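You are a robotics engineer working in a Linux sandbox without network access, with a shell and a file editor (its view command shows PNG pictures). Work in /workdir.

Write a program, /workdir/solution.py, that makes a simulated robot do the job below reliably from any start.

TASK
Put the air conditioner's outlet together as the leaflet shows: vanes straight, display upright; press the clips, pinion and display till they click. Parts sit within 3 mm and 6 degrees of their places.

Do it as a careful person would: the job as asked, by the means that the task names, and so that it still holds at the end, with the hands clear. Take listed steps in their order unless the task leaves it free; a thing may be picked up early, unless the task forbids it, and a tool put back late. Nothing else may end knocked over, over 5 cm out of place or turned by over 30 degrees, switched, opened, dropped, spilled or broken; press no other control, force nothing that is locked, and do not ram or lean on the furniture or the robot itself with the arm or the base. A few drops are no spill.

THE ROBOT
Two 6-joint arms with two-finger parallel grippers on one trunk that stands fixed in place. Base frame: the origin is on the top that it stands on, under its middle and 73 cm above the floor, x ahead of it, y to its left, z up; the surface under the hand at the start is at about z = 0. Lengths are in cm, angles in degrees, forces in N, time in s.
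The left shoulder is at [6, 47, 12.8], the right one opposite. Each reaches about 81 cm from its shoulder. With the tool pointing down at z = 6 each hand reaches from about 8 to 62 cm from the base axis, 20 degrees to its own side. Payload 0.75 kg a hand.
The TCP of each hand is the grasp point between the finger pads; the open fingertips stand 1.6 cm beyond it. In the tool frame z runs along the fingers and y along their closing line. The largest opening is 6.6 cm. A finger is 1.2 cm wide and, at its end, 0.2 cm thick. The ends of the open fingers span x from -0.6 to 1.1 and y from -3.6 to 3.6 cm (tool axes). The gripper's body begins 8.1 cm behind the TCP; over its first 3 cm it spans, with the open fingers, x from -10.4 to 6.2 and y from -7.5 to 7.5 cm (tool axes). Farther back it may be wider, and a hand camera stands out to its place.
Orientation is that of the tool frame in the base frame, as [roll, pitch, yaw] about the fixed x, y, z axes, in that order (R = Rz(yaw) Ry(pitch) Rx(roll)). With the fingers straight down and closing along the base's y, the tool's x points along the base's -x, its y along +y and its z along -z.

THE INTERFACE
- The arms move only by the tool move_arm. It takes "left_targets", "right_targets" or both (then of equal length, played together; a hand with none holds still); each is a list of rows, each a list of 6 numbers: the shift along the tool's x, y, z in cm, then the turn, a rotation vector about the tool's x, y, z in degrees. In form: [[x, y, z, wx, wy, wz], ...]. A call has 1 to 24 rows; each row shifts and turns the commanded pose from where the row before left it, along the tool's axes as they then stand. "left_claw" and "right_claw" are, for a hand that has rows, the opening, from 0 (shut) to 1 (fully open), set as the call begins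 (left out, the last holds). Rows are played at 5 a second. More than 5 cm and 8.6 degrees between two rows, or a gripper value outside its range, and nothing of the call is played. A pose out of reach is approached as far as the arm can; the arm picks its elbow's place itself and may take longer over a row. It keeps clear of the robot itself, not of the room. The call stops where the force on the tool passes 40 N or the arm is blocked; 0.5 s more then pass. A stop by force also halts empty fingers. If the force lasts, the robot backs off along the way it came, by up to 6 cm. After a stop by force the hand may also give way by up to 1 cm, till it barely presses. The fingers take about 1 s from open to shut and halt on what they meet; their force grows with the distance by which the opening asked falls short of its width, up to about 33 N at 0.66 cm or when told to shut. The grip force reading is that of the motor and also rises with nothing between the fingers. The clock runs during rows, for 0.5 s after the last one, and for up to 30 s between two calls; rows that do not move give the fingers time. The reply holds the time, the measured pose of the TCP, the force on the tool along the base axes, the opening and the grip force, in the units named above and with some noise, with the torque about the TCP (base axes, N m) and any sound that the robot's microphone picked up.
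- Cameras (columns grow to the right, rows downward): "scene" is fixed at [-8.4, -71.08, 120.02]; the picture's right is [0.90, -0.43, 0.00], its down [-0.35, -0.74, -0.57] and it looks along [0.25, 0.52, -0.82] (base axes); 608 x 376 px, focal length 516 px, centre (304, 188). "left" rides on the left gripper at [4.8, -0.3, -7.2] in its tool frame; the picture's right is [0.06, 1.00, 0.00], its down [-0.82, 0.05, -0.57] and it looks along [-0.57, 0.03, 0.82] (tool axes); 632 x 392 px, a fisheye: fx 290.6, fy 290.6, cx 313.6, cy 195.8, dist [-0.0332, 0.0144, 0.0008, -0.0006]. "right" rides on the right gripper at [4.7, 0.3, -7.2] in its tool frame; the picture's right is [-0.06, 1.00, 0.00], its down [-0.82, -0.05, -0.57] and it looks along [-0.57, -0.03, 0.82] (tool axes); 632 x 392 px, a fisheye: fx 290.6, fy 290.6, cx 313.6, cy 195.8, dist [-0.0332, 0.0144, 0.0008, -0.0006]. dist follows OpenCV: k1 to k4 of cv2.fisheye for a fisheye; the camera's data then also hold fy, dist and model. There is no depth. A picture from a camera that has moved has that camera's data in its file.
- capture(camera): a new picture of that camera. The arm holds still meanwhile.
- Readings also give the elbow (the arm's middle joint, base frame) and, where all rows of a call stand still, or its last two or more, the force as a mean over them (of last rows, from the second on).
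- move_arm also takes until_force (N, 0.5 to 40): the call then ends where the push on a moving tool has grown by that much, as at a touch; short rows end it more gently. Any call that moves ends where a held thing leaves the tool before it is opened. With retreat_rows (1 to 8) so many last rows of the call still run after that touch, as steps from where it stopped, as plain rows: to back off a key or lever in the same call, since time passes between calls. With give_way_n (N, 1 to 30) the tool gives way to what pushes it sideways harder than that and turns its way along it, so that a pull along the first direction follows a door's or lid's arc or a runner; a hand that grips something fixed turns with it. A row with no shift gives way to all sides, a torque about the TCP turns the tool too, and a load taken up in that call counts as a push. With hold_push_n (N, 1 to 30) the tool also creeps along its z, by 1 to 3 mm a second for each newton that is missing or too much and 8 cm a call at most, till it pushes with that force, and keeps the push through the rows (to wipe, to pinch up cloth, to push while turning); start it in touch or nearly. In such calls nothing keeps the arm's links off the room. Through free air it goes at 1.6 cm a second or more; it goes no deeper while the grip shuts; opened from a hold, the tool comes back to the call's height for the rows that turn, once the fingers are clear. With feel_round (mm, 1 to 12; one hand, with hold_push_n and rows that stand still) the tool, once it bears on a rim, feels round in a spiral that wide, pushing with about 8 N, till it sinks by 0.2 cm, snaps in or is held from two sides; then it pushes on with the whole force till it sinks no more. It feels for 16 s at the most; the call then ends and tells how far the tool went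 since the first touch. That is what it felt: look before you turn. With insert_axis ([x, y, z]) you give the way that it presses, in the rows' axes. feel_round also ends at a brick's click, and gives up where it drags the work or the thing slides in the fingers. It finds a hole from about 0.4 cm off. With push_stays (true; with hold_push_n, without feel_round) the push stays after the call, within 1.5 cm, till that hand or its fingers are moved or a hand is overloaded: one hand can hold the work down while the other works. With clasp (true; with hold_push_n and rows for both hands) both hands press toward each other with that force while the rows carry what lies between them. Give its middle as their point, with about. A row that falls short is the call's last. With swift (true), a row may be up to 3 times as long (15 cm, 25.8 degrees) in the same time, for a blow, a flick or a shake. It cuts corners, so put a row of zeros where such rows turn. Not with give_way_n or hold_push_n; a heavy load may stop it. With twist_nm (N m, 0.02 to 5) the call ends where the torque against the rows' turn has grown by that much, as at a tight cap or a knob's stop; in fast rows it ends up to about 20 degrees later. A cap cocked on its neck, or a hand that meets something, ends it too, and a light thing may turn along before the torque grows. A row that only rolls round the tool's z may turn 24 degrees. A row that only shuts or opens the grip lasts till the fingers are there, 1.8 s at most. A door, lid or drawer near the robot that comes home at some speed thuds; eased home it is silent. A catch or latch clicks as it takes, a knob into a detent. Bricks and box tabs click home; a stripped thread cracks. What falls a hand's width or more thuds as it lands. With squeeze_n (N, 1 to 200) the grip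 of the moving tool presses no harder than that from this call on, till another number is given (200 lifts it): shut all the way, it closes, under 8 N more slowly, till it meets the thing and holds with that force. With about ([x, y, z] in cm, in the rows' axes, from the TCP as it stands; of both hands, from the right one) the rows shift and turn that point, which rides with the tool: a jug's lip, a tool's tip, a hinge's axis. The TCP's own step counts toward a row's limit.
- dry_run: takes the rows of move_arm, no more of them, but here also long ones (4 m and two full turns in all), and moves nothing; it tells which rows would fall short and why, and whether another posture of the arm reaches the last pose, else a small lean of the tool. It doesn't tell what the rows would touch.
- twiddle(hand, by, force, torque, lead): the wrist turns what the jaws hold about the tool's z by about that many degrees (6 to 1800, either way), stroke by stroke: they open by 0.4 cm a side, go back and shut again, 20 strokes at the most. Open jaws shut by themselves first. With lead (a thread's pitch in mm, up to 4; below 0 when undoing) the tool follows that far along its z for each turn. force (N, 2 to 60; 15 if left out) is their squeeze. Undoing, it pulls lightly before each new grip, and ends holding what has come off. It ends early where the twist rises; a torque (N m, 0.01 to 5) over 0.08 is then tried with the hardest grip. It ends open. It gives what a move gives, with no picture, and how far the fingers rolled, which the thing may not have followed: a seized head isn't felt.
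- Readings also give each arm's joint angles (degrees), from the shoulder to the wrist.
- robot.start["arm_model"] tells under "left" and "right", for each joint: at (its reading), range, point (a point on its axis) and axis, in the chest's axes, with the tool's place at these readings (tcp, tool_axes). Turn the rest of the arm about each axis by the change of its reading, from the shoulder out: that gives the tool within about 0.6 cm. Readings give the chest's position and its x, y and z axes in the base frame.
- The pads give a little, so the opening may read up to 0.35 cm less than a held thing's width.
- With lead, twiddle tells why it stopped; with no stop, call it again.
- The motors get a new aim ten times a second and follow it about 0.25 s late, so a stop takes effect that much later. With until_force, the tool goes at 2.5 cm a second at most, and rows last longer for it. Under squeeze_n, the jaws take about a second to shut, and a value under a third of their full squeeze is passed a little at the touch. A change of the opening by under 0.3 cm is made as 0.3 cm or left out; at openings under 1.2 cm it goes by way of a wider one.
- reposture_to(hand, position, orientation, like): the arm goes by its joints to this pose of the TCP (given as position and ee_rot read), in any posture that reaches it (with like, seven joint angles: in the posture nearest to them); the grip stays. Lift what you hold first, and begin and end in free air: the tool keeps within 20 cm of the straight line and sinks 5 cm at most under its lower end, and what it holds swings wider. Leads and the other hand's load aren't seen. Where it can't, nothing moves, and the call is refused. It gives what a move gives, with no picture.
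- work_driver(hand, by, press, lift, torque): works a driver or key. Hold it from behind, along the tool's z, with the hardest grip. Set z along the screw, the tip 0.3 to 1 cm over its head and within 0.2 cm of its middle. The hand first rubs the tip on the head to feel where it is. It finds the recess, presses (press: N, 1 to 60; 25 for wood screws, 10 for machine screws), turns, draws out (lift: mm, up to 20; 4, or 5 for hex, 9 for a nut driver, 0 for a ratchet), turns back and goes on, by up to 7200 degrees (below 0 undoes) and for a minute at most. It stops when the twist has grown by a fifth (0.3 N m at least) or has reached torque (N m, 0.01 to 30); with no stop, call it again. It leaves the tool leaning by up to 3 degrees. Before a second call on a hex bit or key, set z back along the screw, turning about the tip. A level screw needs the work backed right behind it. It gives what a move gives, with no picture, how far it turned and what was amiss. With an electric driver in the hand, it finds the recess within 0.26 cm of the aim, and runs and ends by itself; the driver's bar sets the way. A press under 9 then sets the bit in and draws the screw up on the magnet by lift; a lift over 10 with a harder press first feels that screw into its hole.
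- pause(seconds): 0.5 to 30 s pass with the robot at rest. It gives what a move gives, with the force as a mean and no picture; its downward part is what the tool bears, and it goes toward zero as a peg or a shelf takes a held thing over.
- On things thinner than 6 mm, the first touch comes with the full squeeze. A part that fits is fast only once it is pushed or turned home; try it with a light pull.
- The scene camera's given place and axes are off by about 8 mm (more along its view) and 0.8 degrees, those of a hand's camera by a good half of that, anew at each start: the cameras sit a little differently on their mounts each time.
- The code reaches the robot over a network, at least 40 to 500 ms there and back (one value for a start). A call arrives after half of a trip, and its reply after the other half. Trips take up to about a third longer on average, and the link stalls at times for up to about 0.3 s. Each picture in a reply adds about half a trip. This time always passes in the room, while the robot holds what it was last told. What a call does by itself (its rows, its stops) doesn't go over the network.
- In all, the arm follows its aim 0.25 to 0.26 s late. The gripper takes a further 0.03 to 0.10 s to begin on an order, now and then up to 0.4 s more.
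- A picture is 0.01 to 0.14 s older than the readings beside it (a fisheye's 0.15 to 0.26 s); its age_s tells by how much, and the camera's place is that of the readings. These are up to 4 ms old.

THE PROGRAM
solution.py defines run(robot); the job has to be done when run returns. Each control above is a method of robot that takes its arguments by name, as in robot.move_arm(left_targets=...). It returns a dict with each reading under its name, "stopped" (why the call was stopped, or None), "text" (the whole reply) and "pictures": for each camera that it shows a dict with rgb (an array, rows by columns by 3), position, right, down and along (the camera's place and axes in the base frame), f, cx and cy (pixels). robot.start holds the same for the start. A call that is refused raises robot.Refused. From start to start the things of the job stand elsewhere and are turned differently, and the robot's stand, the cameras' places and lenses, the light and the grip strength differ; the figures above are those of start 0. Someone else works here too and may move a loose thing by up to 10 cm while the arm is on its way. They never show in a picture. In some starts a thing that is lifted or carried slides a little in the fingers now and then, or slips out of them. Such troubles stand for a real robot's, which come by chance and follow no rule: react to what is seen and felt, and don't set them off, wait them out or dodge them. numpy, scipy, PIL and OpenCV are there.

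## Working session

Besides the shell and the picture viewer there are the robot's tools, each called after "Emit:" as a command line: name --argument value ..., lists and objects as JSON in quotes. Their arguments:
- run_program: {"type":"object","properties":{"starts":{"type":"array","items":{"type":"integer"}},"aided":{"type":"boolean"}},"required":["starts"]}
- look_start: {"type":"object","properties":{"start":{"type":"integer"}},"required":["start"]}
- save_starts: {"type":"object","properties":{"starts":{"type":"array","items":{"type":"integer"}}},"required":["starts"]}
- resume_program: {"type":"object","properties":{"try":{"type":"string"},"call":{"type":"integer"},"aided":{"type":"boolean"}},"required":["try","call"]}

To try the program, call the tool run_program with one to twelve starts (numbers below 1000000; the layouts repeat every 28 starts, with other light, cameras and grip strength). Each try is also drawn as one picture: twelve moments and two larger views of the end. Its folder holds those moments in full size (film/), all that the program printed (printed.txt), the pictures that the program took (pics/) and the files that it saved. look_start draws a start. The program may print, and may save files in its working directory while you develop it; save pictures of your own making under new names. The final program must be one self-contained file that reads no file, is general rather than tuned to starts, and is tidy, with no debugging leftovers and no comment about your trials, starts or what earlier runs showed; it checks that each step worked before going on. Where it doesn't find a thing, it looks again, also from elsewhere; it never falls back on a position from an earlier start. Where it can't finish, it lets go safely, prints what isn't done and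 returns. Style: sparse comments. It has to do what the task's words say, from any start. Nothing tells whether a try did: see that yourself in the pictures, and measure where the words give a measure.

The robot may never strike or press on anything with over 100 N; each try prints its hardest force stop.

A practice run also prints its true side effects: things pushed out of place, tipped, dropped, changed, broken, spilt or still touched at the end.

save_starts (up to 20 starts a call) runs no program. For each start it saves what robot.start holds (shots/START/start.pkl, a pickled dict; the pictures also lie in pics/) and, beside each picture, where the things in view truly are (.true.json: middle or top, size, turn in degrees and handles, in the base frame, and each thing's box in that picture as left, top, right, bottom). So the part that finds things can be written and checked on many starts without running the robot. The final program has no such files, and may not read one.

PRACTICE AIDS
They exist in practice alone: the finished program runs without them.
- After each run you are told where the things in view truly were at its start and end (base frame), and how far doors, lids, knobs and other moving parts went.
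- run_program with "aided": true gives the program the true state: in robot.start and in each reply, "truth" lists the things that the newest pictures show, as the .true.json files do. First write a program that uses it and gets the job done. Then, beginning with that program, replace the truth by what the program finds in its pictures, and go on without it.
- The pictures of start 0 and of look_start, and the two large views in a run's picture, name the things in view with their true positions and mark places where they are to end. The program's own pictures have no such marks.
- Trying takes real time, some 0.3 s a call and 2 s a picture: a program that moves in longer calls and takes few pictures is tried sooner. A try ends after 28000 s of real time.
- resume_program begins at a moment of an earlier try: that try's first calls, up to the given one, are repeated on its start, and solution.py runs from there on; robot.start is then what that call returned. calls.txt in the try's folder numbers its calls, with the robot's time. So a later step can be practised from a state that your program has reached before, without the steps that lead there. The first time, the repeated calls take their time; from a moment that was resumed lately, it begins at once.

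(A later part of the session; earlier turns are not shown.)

Emit:
run_program --starts '[154,155,156,157,158,159,160,161,162,163]' --aided false

```text
start 154: the program ran to its end; ended at 2578 s after 1658 calls; force stops 0; side effects: none; picture: runs/039_start154/film.png
truly, at the start (base frame, cm): air vane middle [31.8, 37.6, 3.5], turned -85.0 degrees; air vane middle [32.2, 33.4, 3.5], turned -85.0 degrees; air vane middle [32.5, 29.3, 3.5], turned -85.0 degrees; air vane middle [32.9, 25.1, 3.5], turned -85.0 degrees; air vane middle [40.6, 38.4, 3.5], turned -85.0 degrees; air vane middle [40.9, 34.2, 3.5], turned -85.0 degrees; air vane middle [41.3, 30.0, 3.5], turned -85.0 degrees; air vane middle [41.7, 25.9, 3.5], turned -85.0 degrees; link bar middle [52.9, -34.3, 1.2], turned -99.0 degrees; link bar middle [27.5, 2.3, 2.0], turned -90.0 degrees; louvre flap middle [39.8, 0.4, 1.6], turned -88.0 degrees; swing motor middle [41.7, -23.6, 1.5], turned -29.0 degrees; bearing clip middle [23.8, -46.1, 0.6], turned -148.0 degrees; bearing clip middle [36.9, -35.7, 0.6], turned 51.0 degrees; drive pinion middle [11.3, -24.2, 0.9], turned -40.0 degrees; display module middle [17.2, -14.7, 1.1], turned 167.0 degrees
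truly, at the end (base frame, cm): air vane middle [29.8, -8.0, 3.5], turned -90.0 degrees; air vane middle [29.8, -15.0, 3.5], turned -90.0 degrees; air vane middle [29.8, 7.0, 3.5], turned -91.0 degrees; air vane middle [29.8, 10.5, 3.5], turned -91.0 degrees; air vane middle [29.8, -4.5, 3.5], turned -91.0 degrees; air vane middle [29.8, -11.5, 3.5], turned -90.0 degrees; air vane middle [29.8, 0.0, 3.5], turned -91.0 degrees; air vane middle [29.8, 3.5, 3.5], turned -91.0 degrees; link bar middle [31.6, -9.7, 5.2], turned -90.0 degrees; link bar middle [31.6, 5.3, 5.2], turned -90.0 degrees; louvre flap middle [22.6, -2.2, 3.2], turned -90.0 degrees; swing motor middle [29.3, -20.3, 2.3], turned -90.0 degrees; bearing clip middle [24.0, -17.4, 3.6], turned 90.0 degrees; bearing clip middle [24.0, 12.8, 3.6], turned -90.0 degrees; drive pinion middle [29.7, -20.3, 3.7], turned -63.0 degrees; display module middle [29.0, 15.8, 1.9], turned -90.0 degrees
the right arm would meet the robot
The outlet is put together.

start 155: the program ran to its end; ended at 2130 s after 1524 calls; force stops 0; side effects: none; picture: runs/039_start155/film.png
truly, at the start (base frame, cm): air vane middle [28.2, 34.6, 3.5], turned -69.0 degrees; air vane middle [29.7, 30.7, 3.5], turned -69.0 degrees; air vane middle [31.2, 26.8, 3.5], turned -69.0 degrees; air vane middle [32.7, 22.8, 3.5], turned -69.0 degrees; air vane middle [36.4, 37.7, 3.5], turned -69.0 degrees; air vane middle [37.9, 33.8, 3.5], turned -69.0 degrees; air vane middle [39.4, 29.9, 3.5], turned -69.0 degrees; air vane middle [40.9, 26.0, 3.5], turned -69.0 degrees; link bar middle [27.7, -43.5, 2.4], turned 70.0 degrees; link bar middle [24.9, -23.7, 1.2], turned 173.0 degrees; louvre flap middle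 [40.7, -5.0, 1.6], turned -89.0 degrees; swing motor middle [52.2, -32.0, 1.5], turned 89.0 degrees; bearing clip middle [17.1, -31.1, 0.6], turned -40.0 degrees; bearing clip middle [35.3, -44.8, 0.6], turned -130.0 degrees; drive pinion middle [37.4, -31.9, 0.9], turned 60.0 degrees; display module middle [42.7, -31.1, 1.1], turned -3.0 degrees
truly, at the end (base frame, cm): air vane middle [29.8, -11.5, 3.5], turned -90.0 degrees; air vane middle [29.8, 0.0, 3.5], turned -90.0 degrees; air vane middle [29.8, 7.0, 3.5], turned -90.0 degrees; air vane middle [29.8, 10.5, 3.5], turned -90.0 degrees; air vane middle [29.8, -4.5, 3.5], turned -90.0 degrees; air vane middle [29.8, -8.0, 3.5], turned -90.0 degrees; air vane middle [29.8, -15.0, 3.5], turned -90.0 degrees; air vane middle [29.8, 3.5, 3.5], turned -89.0 degrees; link bar middle [31.6, 5.3, 5.2], turned -90.0 degrees; link bar middle [31.7, -9.8, 5.2], turned -90.0 degrees; louvre flap middle [22.6, -2.3, 3.2], turned -90.0 degrees; swing motor middle [29.4, -20.3, 2.3], turned -88.0 degrees; bearing clip middle [24.0, 12.8, 3.6], turned -90.0 degrees; bearing clip middle [24.0, -17.4, 3.6], turned 90.0 degrees; drive pinion middle [29.8, -20.3, 3.7], turned 98.0 degrees; display module middle [29.0, 15.8, 1.9], turned -90.0 degrees
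The outlet is put together.

start 156: the program ran to its end; ended at 2716 s after 1786 calls; force stops 0; side effects: none; picture: runs/039_start156/film.png
truly, at the start (base frame, cm): air vane middle [16.7, 36.5, 3.5], turned -89.0 degrees; air vane middle [16.8, 32.3, 3.5], turned -89.0 degrees; air vane middle [16.9, 28.1, 3.5], turned -89.0 degrees; air vane middle [17.0, 23.9, 3.5], turned -89.0 degrees; air vane middle [25.5, 36.6, 3.5], turned -89.0 degrees; air vane middle [25.6, 32.4, 3.5], turned -89.0 degrees; air vane middle [25.7, 28.2, 3.5], turned -89.0 degrees; air vane middle [25.8, 24.0, 3.5], turned -89.0 degrees; link bar middle [26.8, -5.3, 2.0], turned -124.0 degrees; link bar middle [32.5, -35.7, 2.3], turned -30.0 degrees; louvre flap middle [40.3, -10.6, 1.6], turned -91.0 degrees; swing motor middle [42.5, -43.0, 1.5], turned 149.0 degrees; bearing clip middle [18.4, -43.6, 0.6], turned 114.0 degrees; bearing clip middle [21.3, -28.5, 0.6], turned 52.0 degrees; drive pinion middle [15.9, -20.8, 0.9], turned -144.0 degrees; display module middle [34.4, -47.9, 1.1], turned -159.0 degrees
truly, at the end (base frame, cm): air vane middle [29.8, -4.5, 3.5], turned -90.0 degrees; air vane middle [29.8, -11.5, 3.5], turned -90.0 degrees; air vane middle [29.8, 0.0, 3.5], turned -90.0 degrees; air vane middle [29.8, 7.0, 3.5], turned -90.0 degrees; air vane middle [29.8, -8.0, 3.5], turned -90.0 degrees; air vane middle [29.8, -15.0, 3.5], turned -91.0 degrees; air vane middle [29.8, 3.5, 3.5], turned -90.0 degrees; air vane middle [29.8, 10.5, 3.5], turned -91.0 degrees; link bar middle [31.7, -9.8, 5.2], turned -90.0 degrees; link bar middle [31.6, 5.2, 5.2], turned 90.0 degrees; louvre flap middle [22.6, -2.4, 3.2], turned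 -90.0 degrees; swing motor middle [29.4, -20.3, 2.3], turned -89.0 degrees; bearing clip middle [24.0, -17.4, 3.6], turned 90.0 degrees; bearing clip middle [24.0, 12.8, 3.6], turned -90.0 degrees; drive pinion middle [29.8, -20.3, 3.7], turned -137.0 degrees; display module middle [29.0, 15.8, 1.9], turned -90.0 degrees
the left arm would meet the robot
the vane does not lie as was thought
the link bar does not lie as was thought
The outlet is put together.

start 157: the program ran to its end; ended at 2892 s after 1619 calls; force stops 0; side effects: none; picture: runs/039_start157/film.png
truly, at the start (base frame, cm): air vane middle [14.8, 34.4, 3.5], turned -61.0 degrees; air vane middle [16.8, 30.7, 3.5], turned -61.0 degrees; air vane middle [18.9, 27.1, 3.5], turned -61.0 degrees; air vane middle [20.9, 23.4, 3.5], turned -61.0 degrees; air vane middle [22.5, 38.7, 3.5], turned -61.0 degrees; air vane middle [24.5, 35.0, 3.5], turned -61.0 degrees; air vane middle [26.6, 31.4, 3.5], turned -61.0 degrees; air vane middle [28.6, 27.7, 3.5], turned -61.0 degrees; link bar middle [34.5, -49.0, 1.2], turned 177.0 degrees; link bar middle [24.2, -25.1, 1.2], turned 14.0 degrees; louvre flap middle [42.3, 5.1, 1.6], turned -104.0 degrees; swing motor middle [44.0, -40.9, 1.5], turned -137.0 degrees; bearing clip middle [8.7, -13.2, 0.6], turned 133.0 degrees; bearing clip middle [40.0, -14.7, 0.6], turned 45.0 degrees; drive pinion middle [43.0, -26.4, 0.9], turned -178.0 degrees; display module middle [48.9, -19.7, 1.1], turned -170.0 degrees
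truly, at the end (base frame, cm): air vane middle [29.8, -8.0, 3.5], turned -90.0 degrees; air vane middle [29.8, -15.0, 3.5], turned -90.0 degrees; air vane middle [29.8, 3.5, 3.5], turned -89.0 degrees; air vane middle [29.8, 10.5, 3.5], turned -91.0 degrees; air vane middle [29.8, -4.5, 3.5], turned -90.0 degrees; air vane middle [29.8, -11.5, 3.5], turned -90.0 degrees; air vane middle [29.8, 0.0, 3.5], turned -89.0 degrees; air vane middle [29.8, 7.0, 3.5], turned -90.0 degrees; link bar middle [31.6, -9.8, 5.2], turned -90.0 degrees; link bar middle [31.7, 5.2, 5.2], turned 90.0 degrees; louvre flap middle [22.6, -2.3, 3.2], turned -90.0 degrees; swing motor middle [29.4, -20.3, 2.3], turned -90.0 degrees; bearing clip middle [24.0, 12.8, 3.6], turned -90.0 degrees; bearing clip middle [24.0, -17.4, 3.6], turned 90.0 degrees; drive pinion middle [29.8, -20.3, 3.7], turned -147.0 degrees; display module middle [29.0, 15.8, 1.9], turned -90.0 degrees
The outlet is put together.

start 158: the program ran to its end; ended at 2198 s after 1625 calls; force stops 0; side effects: none; picture: runs/039_start158/film.png
truly, at the start (base frame, cm): air vane middle [30.8, 36.0, 3.5], turned -84.0 degrees; air vane middle [31.2, 31.8, 3.5], turned -84.0 degrees; air vane middle [31.6, 27.7, 3.5], turned -84.0 degrees; air vane middle [32.0, 23.5, 3.5], turned -84.0 degrees; air vane middle [39.5, 36.9, 3.5], turned -84.0 degrees; air vane middle [39.9, 32.7, 3.5], turned -84.0 degrees; air vane middle [40.4, 28.5, 3.5], turned -84.0 degrees; air vane middle [40.8, 24.4, 3.5], turned -84.0 degrees; link bar middle [18.9, -30.2, 1.2], turned 39.0 degrees; link bar middle [37.0, -27.6, 1.2], turned 103.0 degrees; louvre flap middle [44.7, 2.6, 1.6], turned -90.0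 degrees; swing motor middle [7.8, -9.2, 1.5], turned -135.0 degrees; bearing clip middle [11.1, 1.1, 0.6], turned 85.0 degrees; bearing clip middle [34.0, -30.7, 0.6], turned 10.0 degrees; drive pinion middle [9.7, -27.3, 0.9], turned 162.0 degrees; display module middle [48.2, -42.1, 1.1], turned -94.0 degrees
truly, at the end (base frame, cm): air vane middle [29.8, -8.0, 3.5], turned -92.0 degrees; air vane middle [29.8, -15.0, 3.5], turned -91.0 degrees; air vane middle [29.8, 7.0, 3.5], turned -89.0 degrees; air vane middle [29.8, 10.5, 3.5], turned -90.0 degrees; air vane middle [29.8, -4.5, 3.5], turned -92.0 degrees; air vane middle [29.8, -11.5, 3.5], turned -92.0 degrees; air vane middle [29.8, 0.0, 3.5], turned -90.0 degrees; air vane middle [29.8, 3.5, 3.5], turned -90.0 degrees; link bar middle [31.6, -9.8, 5.2], turned 90.0 degrees; link bar middle [31.6, 5.3, 5.2], turned 90.0 degrees; louvre flap middle [22.6, -2.2, 3.2], turned -90.0 degrees; swing motor middle [29.4, -20.3, 2.3], turned -88.0 degrees; bearing clip middle [24.0, 12.8, 3.6], turned -90.0 degrees; bearing clip middle [24.0, -17.4, 3.6], turned 90.0 degrees; drive pinion middle [29.8, -20.3, 3.7], turned 142.0 degrees; display module middle [29.0, 15.8, 1.9], turned -90.0 degrees
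the link bar does not lie as was thought
The outlet is put together.

start 159: the program ran to its end; ended at 2471 s after 1621 calls; force stops 0; side effects: none; picture: runs/039_start159/film.png
truly, at the start (base frame, cm): air vane middle [31.5, 41.0, 3.5], turned -103.0 degrees; air vane middle [30.6, 36.9, 3.5], turned -103.0 degrees; air vane middle [29.6, 32.8, 3.5], turned -103.0 degrees; air vane middle [28.6, 28.7, 3.5], turned -103.0 degrees; air vane middle [40.1, 38.9, 3.5], turned -103.0 degrees; air vane middle [39.1, 34.9, 3.5], turned -103.0 degrees; air vane middle [38.2, 30.8, 3.5], turned -103.0 degrees; air vane middle [37.2, 26.7, 3.5], turned -103.0 degrees; link bar middle [37.8, -46.1, 1.2], turned -43.0 degrees; link bar middle [14.5, -8.1, 1.2], turned -76.0 degrees; louvre flap middle [44.2, 0.3, 1.6], turned -93.0 degrees; swing motor middle [23.9, -25.9, 1.5], turned -95.0 degrees; bearing clip middle [44.0, -21.1, 0.6], turned 30.0 degrees; bearing clip middle [36.6, -35.3, 0.6], turned 83.0 degrees; drive pinion middle [36.3, -23.5, 0.9], turned -54.0 degrees; display module middle [58.3, -28.2, 1.1], turned -41.0 degrees
truly, at the end (base frame, cm): air vane middle [29.8, -4.5, 3.5], turned -88.0 degrees; air vane middle [29.8, -11.5, 3.5], turned -90.0 degrees; air vane middle [29.8, 0.0, 3.5], turned -90.0 degrees; air vane middle [29.8, 10.5, 3.5], turned -90.0 degrees; air vane middle [29.8, -8.0, 3.5], turned -90.0 degrees; air vane middle [29.8, -15.0, 3.5], turned -89.0 degrees; air vane middle [29.8, 3.5, 3.5], turned -90.0 degrees; air vane middle [29.8, 7.0, 3.5], turned -89.0 degrees; link bar middle [31.7, -9.7, 5.2], turned 90.0 degrees; link bar middle [31.7, 5.3, 5.2], turned -90.0 degrees;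 louvre flap middle [22.6, -2.3, 3.2], turned -90.0 degrees; swing motor middle [29.4, -20.3, 2.3], turned -90.0 degrees; bearing clip middle [24.0, 12.9, 3.6], turned -89.0 degrees; bearing clip middle [24.0, -17.4, 3.6], turned 90.0 degrees; drive pinion middle [29.8, -20.3, 3.7], turned -23.0 degrees; display module middle [29.0, 15.8, 1.9], turned -90.0 degrees
the link bar does not lie as was thought
The outlet is put together.

start 160: the program ran to its end; ended at 2077 s after 1532 calls; force stops 0; side effects: none; picture: runs/039_start160/film.png
truly, at the start (base frame, cm): air vane middle [28.2, 42.4, 3.5], turned -82.0 degrees; air vane middle [28.8, 38.3, 3.5], turned -82.0 degrees; air vane middle [29.4, 34.1, 3.5], turned -82.0 degrees; air vane middle [30.0, 30.0, 3.5], turned -82.0 degrees; air vane middle [36.9, 43.7, 3.5], turned -82.0 degrees; air vane middle [37.5, 39.5, 3.5], turned -82.0 degrees; air vane middle [38.1, 35.4, 3.5], turned -82.0 degrees; air vane middle [38.7, 31.2, 3.5], turned -82.0 degrees; link bar middle [6.8, -19.0, 1.2], turned -24.0 degrees; link bar middle [14.8, -30.0, 1.9], turned 31.0 degrees; louvre flap middle [42.1, 6.1, 1.6], turned -83.0 degrees; swing motor middle [44.0, -20.9, 1.5], turned -10.0 degrees; bearing clip middle [27.2, -36.0, 0.6], turned -125.0 degrees; bearing clip middle [42.8, -44.3, 0.6], turned 61.0 degrees; drive pinion middle [49.8, -30.4, 0.9], turned -67.0 degrees; display module middle [36.5, -30.6, 1.1], turned 98.0 degrees
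truly, at the end (base frame, cm): air vane middle [29.8, -3.0, 3.5], turned -90.0 degrees; air vane middle [29.8, -10.0, 3.5], turned -90.0 degrees; air vane middle [29.8, 8.5, 3.5], turned -90.0 degrees; air vane middle [29.8, 15.5, 3.5], turned -90.0 degrees; air vane middle [29.8, 0.5, 3.5], turned -90.0 degrees; air vane middle [29.8, -6.5, 3.5], turned -90.0 degrees; air vane middle [29.8, 5.0, 3.5], turned -90.0 degrees; air vane middle [29.8, 12.0, 3.5], turned -90.0 degrees; link bar middle [31.7, -4.8, 5.2], turned -90.0 degrees; link bar middle [31.6, 10.3, 5.2], turned 90.0 degrees; louvre flap middle [22.6, 2.7, 3.2], turned -90.0 degrees; swing motor middle [29.4, -15.3, 2.3], turned -90.0 degrees; bearing clip middle [24.0, 17.8, 3.6], turned -90.0 degrees; bearing clip middle [24.0, -12.4, 3.6], turned -90.0 degrees; drive pinion middle [29.8, -15.3, 3.7], turned -14.0 degrees; display module middle [29.0, 20.8, 1.9], turned -90.0 degrees
the display does not lie as was thought
The outlet is put together.

start 161: the program ran to its end; ended at 3106 s after 1817 calls; force stops 0; side effects: none; picture: runs/039_start161/film.png
truly, at the start (base frame, cm): air vane middle [22.5, 39.4, 3.5], turned -89.0 degrees; air vane middle [22.6, 35.2, 3.5], turned -89.0 degrees; air vane middle [22.6, 31.0, 3.5], turned -89.0 degrees; air vane middle [22.7, 26.8, 3.5], turned -89.0 degrees; air vane middle [31.3, 39.5, 3.5], turned -89.0 degrees; air vane middle [31.4, 35.3, 3.5], turned -89.0 degrees; air vane middle [31.4, 31.1, 3.5], turned -89.0 degrees; air vane middle [31.5, 26.9, 3.5], turned -89.0 degrees; link bar middle [19.8, -32.0, 0.6], turned 57.0 degrees; link bar middle [44.3, -28.9, 1.2], turned 6.0 degrees; louvre flap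 middle [44.4, -1.5, 1.6], turned -83.0 degrees; swing motor middle [16.6, -18.3, 1.5], turned -158.0 degrees; bearing clip middle [12.7, -27.5, 0.6], turned -108.0 degrees; bearing clip middle [61.5, -29.5, 0.6], turned 55.0 degrees; drive pinion middle [15.3, -9.6, 0.9], turned 103.0 degrees; display module middle [39.4, -44.1, 1.1], turned 164.0 degrees
truly, at the end (base frame, cm): air vane middle [29.8, -4.5, 3.5], turned -90.0 degrees; air vane middle [29.8, -11.5, 3.5], turned -90.0 degrees; air vane middle [29.8, 0.0, 3.5], turned -88.0 degrees; air vane middle [29.8, 7.0, 3.5], turned -90.0 degrees; air vane middle [29.8, -8.0, 3.5], turned -91.0 degrees; air vane middle [29.8, -15.0, 3.5], turned -90.0 degrees; air vane middle [29.8, 3.5, 3.5], turned -88.0 degrees; air vane middle [29.8, 10.5, 3.5], turned -90.0 degrees; link bar middle [31.7, -9.9, 5.2], turned -90.0 degrees; link bar middle [31.7, 5.2, 5.2], turned 90.0 degrees; louvre flap middle [22.6, -2.3, 3.2], turned -90.0 degrees; swing motor middle [29.4, -20.3, 2.3], turned -89.0 degrees; bearing clip middle [24.0, 12.8, 3.6], turned 90.0 degrees; bearing clip middle [24.0, -17.4, 3.6], turned 90.0 degrees; drive pinion middle [29.8, -20.3, 3.7], turned 80.0 degrees; display module middle [29.0, 15.8, 1.9], turned -90.0 degrees
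the link bar does not lie as was thought
the link bar has slid in the fingers
The outlet is put together.

start 162: the program ran to its end; ended at 2325 s after 1648 calls; force stops 0; side effects: none; picture: runs/039_start162/film.png
truly, at the start (base frame, cm): air vane middle [30.0, 37.7, 3.5], turned -98.0 degrees; air vane middle [29.4, 33.6, 3.5], turned -98.0 degrees; air vane middle [28.8, 29.4, 3.5], turned -98.0 degrees; air vane middle [28.2, 25.2, 3.5], turned -98.0 degrees; air vane middle [38.7, 36.5, 3.5], turned -98.0 degrees; air vane middle [38.1, 32.3, 3.5], turned -98.0 degrees; air vane middle [37.5, 28.2, 3.5], turned -98.0 degrees; air vane middle [36.9, 24.0, 3.5], turned -98.0 degrees; link bar middle [39.9, -39.9, 1.2], turned 115.0 degrees; link bar middle [37.4, -6.1, 1.2], turned -87.0 degrees; louvre flap middle [43.6, -4.0, 1.6], turned -90.0 degrees; swing motor middle [25.5, -27.5, 1.5], turned 59.0 degrees; bearing clip middle [17.1, -7.2, 0.6], turned 37.0 degrees; bearing clip middle [50.6, -42.8, 0.6], turned 94.0 degrees; drive pinion middle [34.3, -26.9, 0.9], turned 141.0 degrees; display module middle [45.8, -28.1, 1.1], turned 44.0 degrees
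truly, at the end (base frame, cm): air vane middle [29.8, -4.5, 3.5], turned -90.0 degrees; air vane middle [29.8, -11.5, 3.5], turned -89.0 degrees; air vane middle [29.8, 3.5, 3.5], turned -89.0 degrees; air vane middle [29.8, 10.5, 3.5], turned -91.0 degrees; air vane middle [29.8, -8.0, 3.5], turned -90.0 degrees; air vane middle [29.8, -15.0, 3.5], turned -90.0 degrees; air vane middle [29.8, 0.0, 3.5], turned -89.0 degrees; air vane middle [29.8, 7.0, 3.5], turned -90.0 degrees; link bar middle [31.7, -9.8, 5.2], turned -90.0 degrees; link bar middle [31.7, 5.3, 5.2], turned -90.0 degrees; louvre flap middle [22.6, -2.2, 3.2], turned -90.0 degrees; swing motor middle [29.4, -20.3, 2.3], turned -90.0 degrees; bearing clip middle [24.0, 12.8, 3.6], turned -89.0 degrees; bearing clip middle [24.0, -17.4, 3.6], turned 90.0 degrees; drive pinion middle [29.8, -20.3, 3.7], turned 165.0 degrees; display module middle [29.0, 15.8, 1.9], turned -90.0 degrees
the clip did not click
The outlet is put together.

start 163: the program ran to its end; ended at 2571 s after 1606 calls; force stops 0; side effects: none; picture: runs/039_start163/film.png
truly, at the start (base frame, cm): air vane middle [18.8, 38.1, 3.5], turned -72.0 degrees; air vane middle [20.2, 34.1, 3.5], turned -72.0 degrees; air vane middle [21.5, 30.1, 3.5], turned -72.0 degrees; air vane middle [22.8, 26.1, 3.5], turned -72.0 degrees; air vane middle [27.2, 40.9, 3.5], turned -72.0 degrees; air vane middle [28.5, 36.9, 3.5], turned -72.0 degrees; air vane middle [29.8, 32.9, 3.5], turned -72.0 degrees; air vane middle [31.2, 28.9, 3.5], turned -72.0 degrees; link bar middle [11.1, -30.6, 1.2], turned 60.0 degrees; link bar middle [15.1, -18.6, 1.2], turned -177.0 degrees; louvre flap middle [42.2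, 5.8, 1.6], turned -99.0 degrees; swing motor middle [45.1, -37.9, 1.5], turned 164.0 degrees; bearing clip middle [41.1, -25.1, 0.6], turned 56.0 degrees; bearing clip middle [13.1, -33.5, 0.6], turned -179.0 degrees; drive pinion middle [12.9, -4.2, 0.9], turned 61.0 degrees; display module middle [34.8, -29.6, 1.1], turned 105.0 degrees
truly, at the end (base frame, cm): air vane middle [29.8, -3.0, 3.5], turned -90.0 degrees; air vane middle [29.8, -10.0, 3.5], turned -90.0 degrees; air vane middle [29.8, 8.5, 3.5], turned -90.0 degrees; air vane middle [29.8, 15.5, 3.5], turned -90.0 degrees; air vane middle [29.8, 0.5, 3.5], turned -90.0 degrees; air vane middle [29.8, -6.5, 3.5], turned -90.0 degrees; air vane middle [29.8, 4.9, 3.5], turned -93.0 degrees; air vane middle [29.8, 12.0, 3.5], turned -90.0 degrees; link bar middle [31.6, -4.7, 5.2], turned 90.0 degrees; link bar middle [31.6, 10.1, 5.2], turned -90.0 degrees; louvre flap middle [22.6, 2.7, 3.2], turned -90.0 degrees; swing motor middle [29.4, -15.3, 2.3], turned -89.0 degrees; bearing clip middle [24.0, 17.8, 3.6], turned -90.0 degrees; bearing clip middle [24.0, -12.4, 3.6], turned 90.0 degrees; drive pinion middle [29.8, -15.3, 3.7], turned 29.0 degrees; display module middle [29.0, 20.8, 1.9], turned -90.0 degrees
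The outlet is put together.
```

View /workdir/runs/039_start162/film.png

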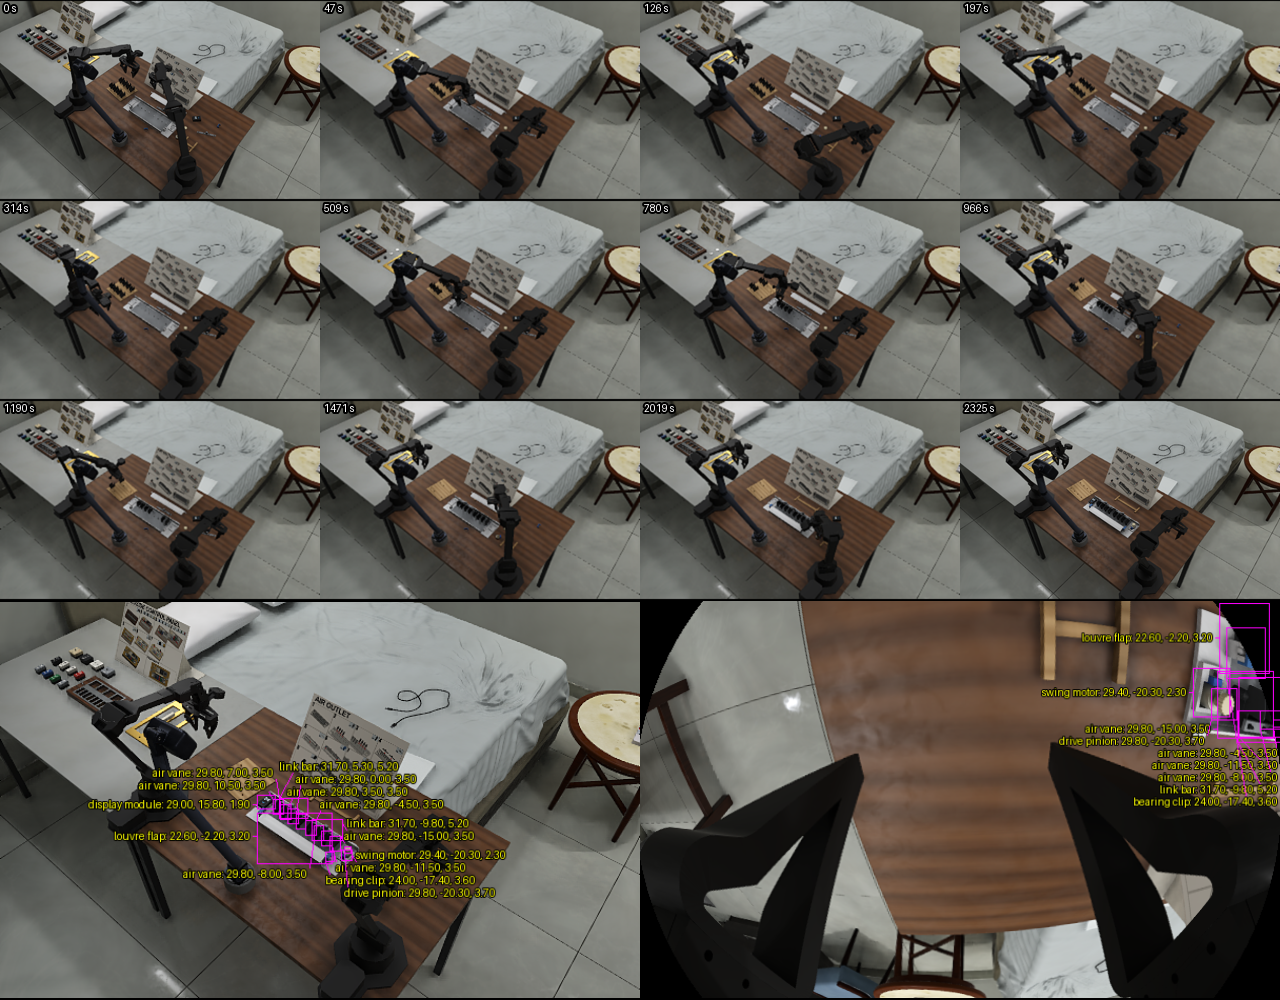

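View /workdir/runs/039_start161/film.png

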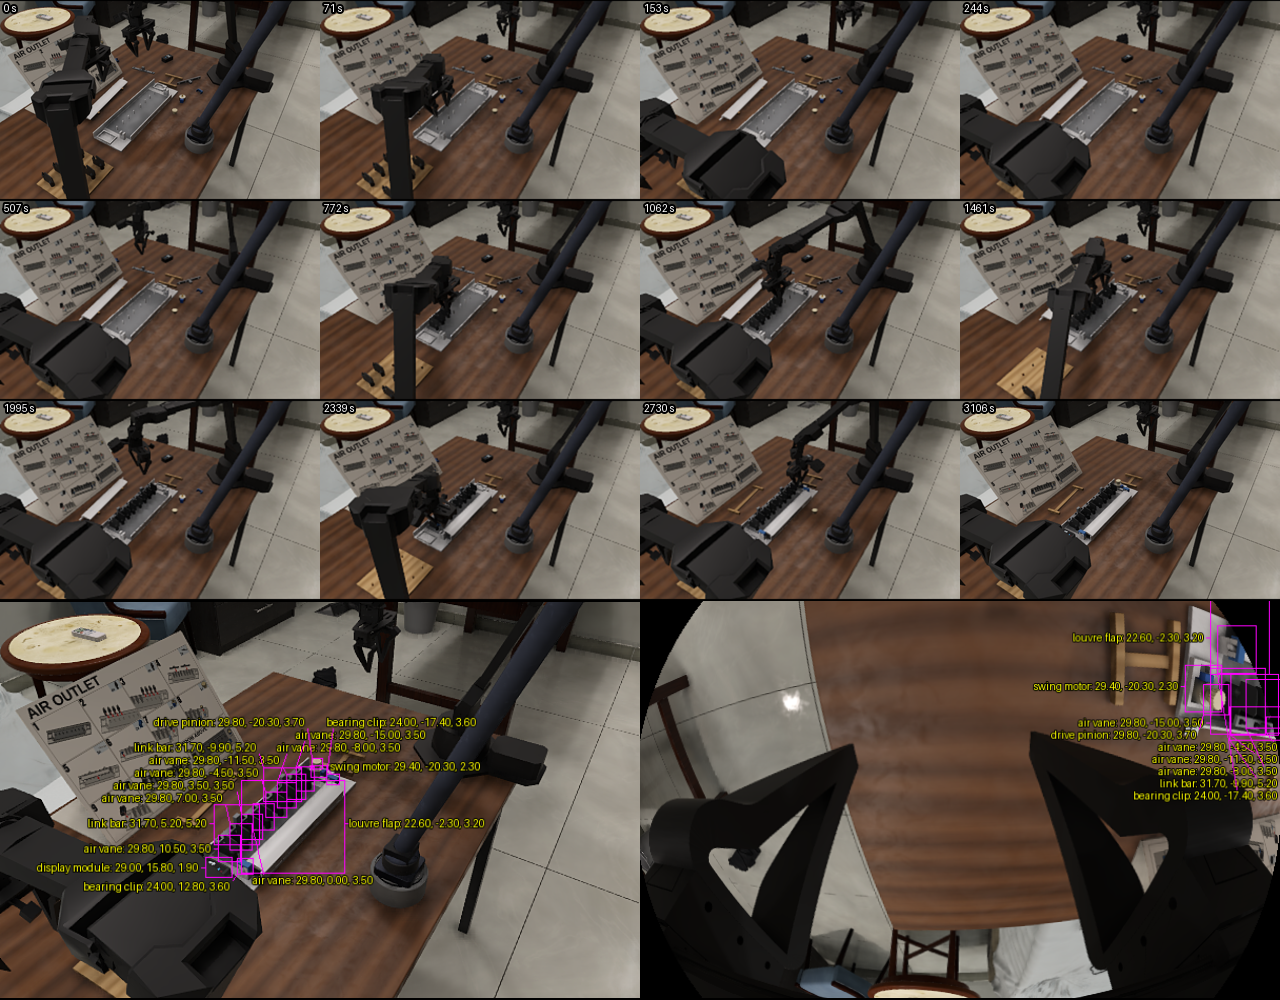

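```bash
cd /workdir && ls runs/039_start162 && ls runs/039_start162/film && head -5 runs/039_start162/calls.txt && for s in 154 155 156 157 158 159 160 161 162 163; do echo "$s: $(grep -ci 'snap\|click' runs/039_start$s/calls.txt) heard-lines, $(grep -ci 'thud\|left the tool' runs/039_start$s/calls.txt) thud/left"; done; md5sum solution.py
```

```text
calls.txt
film
film.png
pics
printed.txt
solution.py
00_0s.png
01_47s.png
02_126s.png
03_197s.png
04_314s.png
05_509s.png
06_780s.png
07_966s.png
08_1190s.png
09_1471s.png
10_2019s.png
11_2325s.png
1 2.0 s move_arm
2 3.1 s pause
3 3.3 s capture
4 5.0 s move_arm
5 6.1 s pause
154: 0 heard-lines, 0 thud/left
155: 0 heard-lines, 0 thud/left
156: 0 heard-lines, 0 thud/left
157: 0 heard-lines, 0 thud/left
158: 0 heard-lines, 0 thud/left
159: 0 heard-lines, 0 thud/left
160: 0 heard-lines, 0 thud/left
161: 0 heard-lines, 0 thud/left
162: 0 heard-lines, 0 thud/left
163: 0 heard-lines, 0 thud/left
d666b4e82b766e4c76cafa56abd65958  solution.py
```

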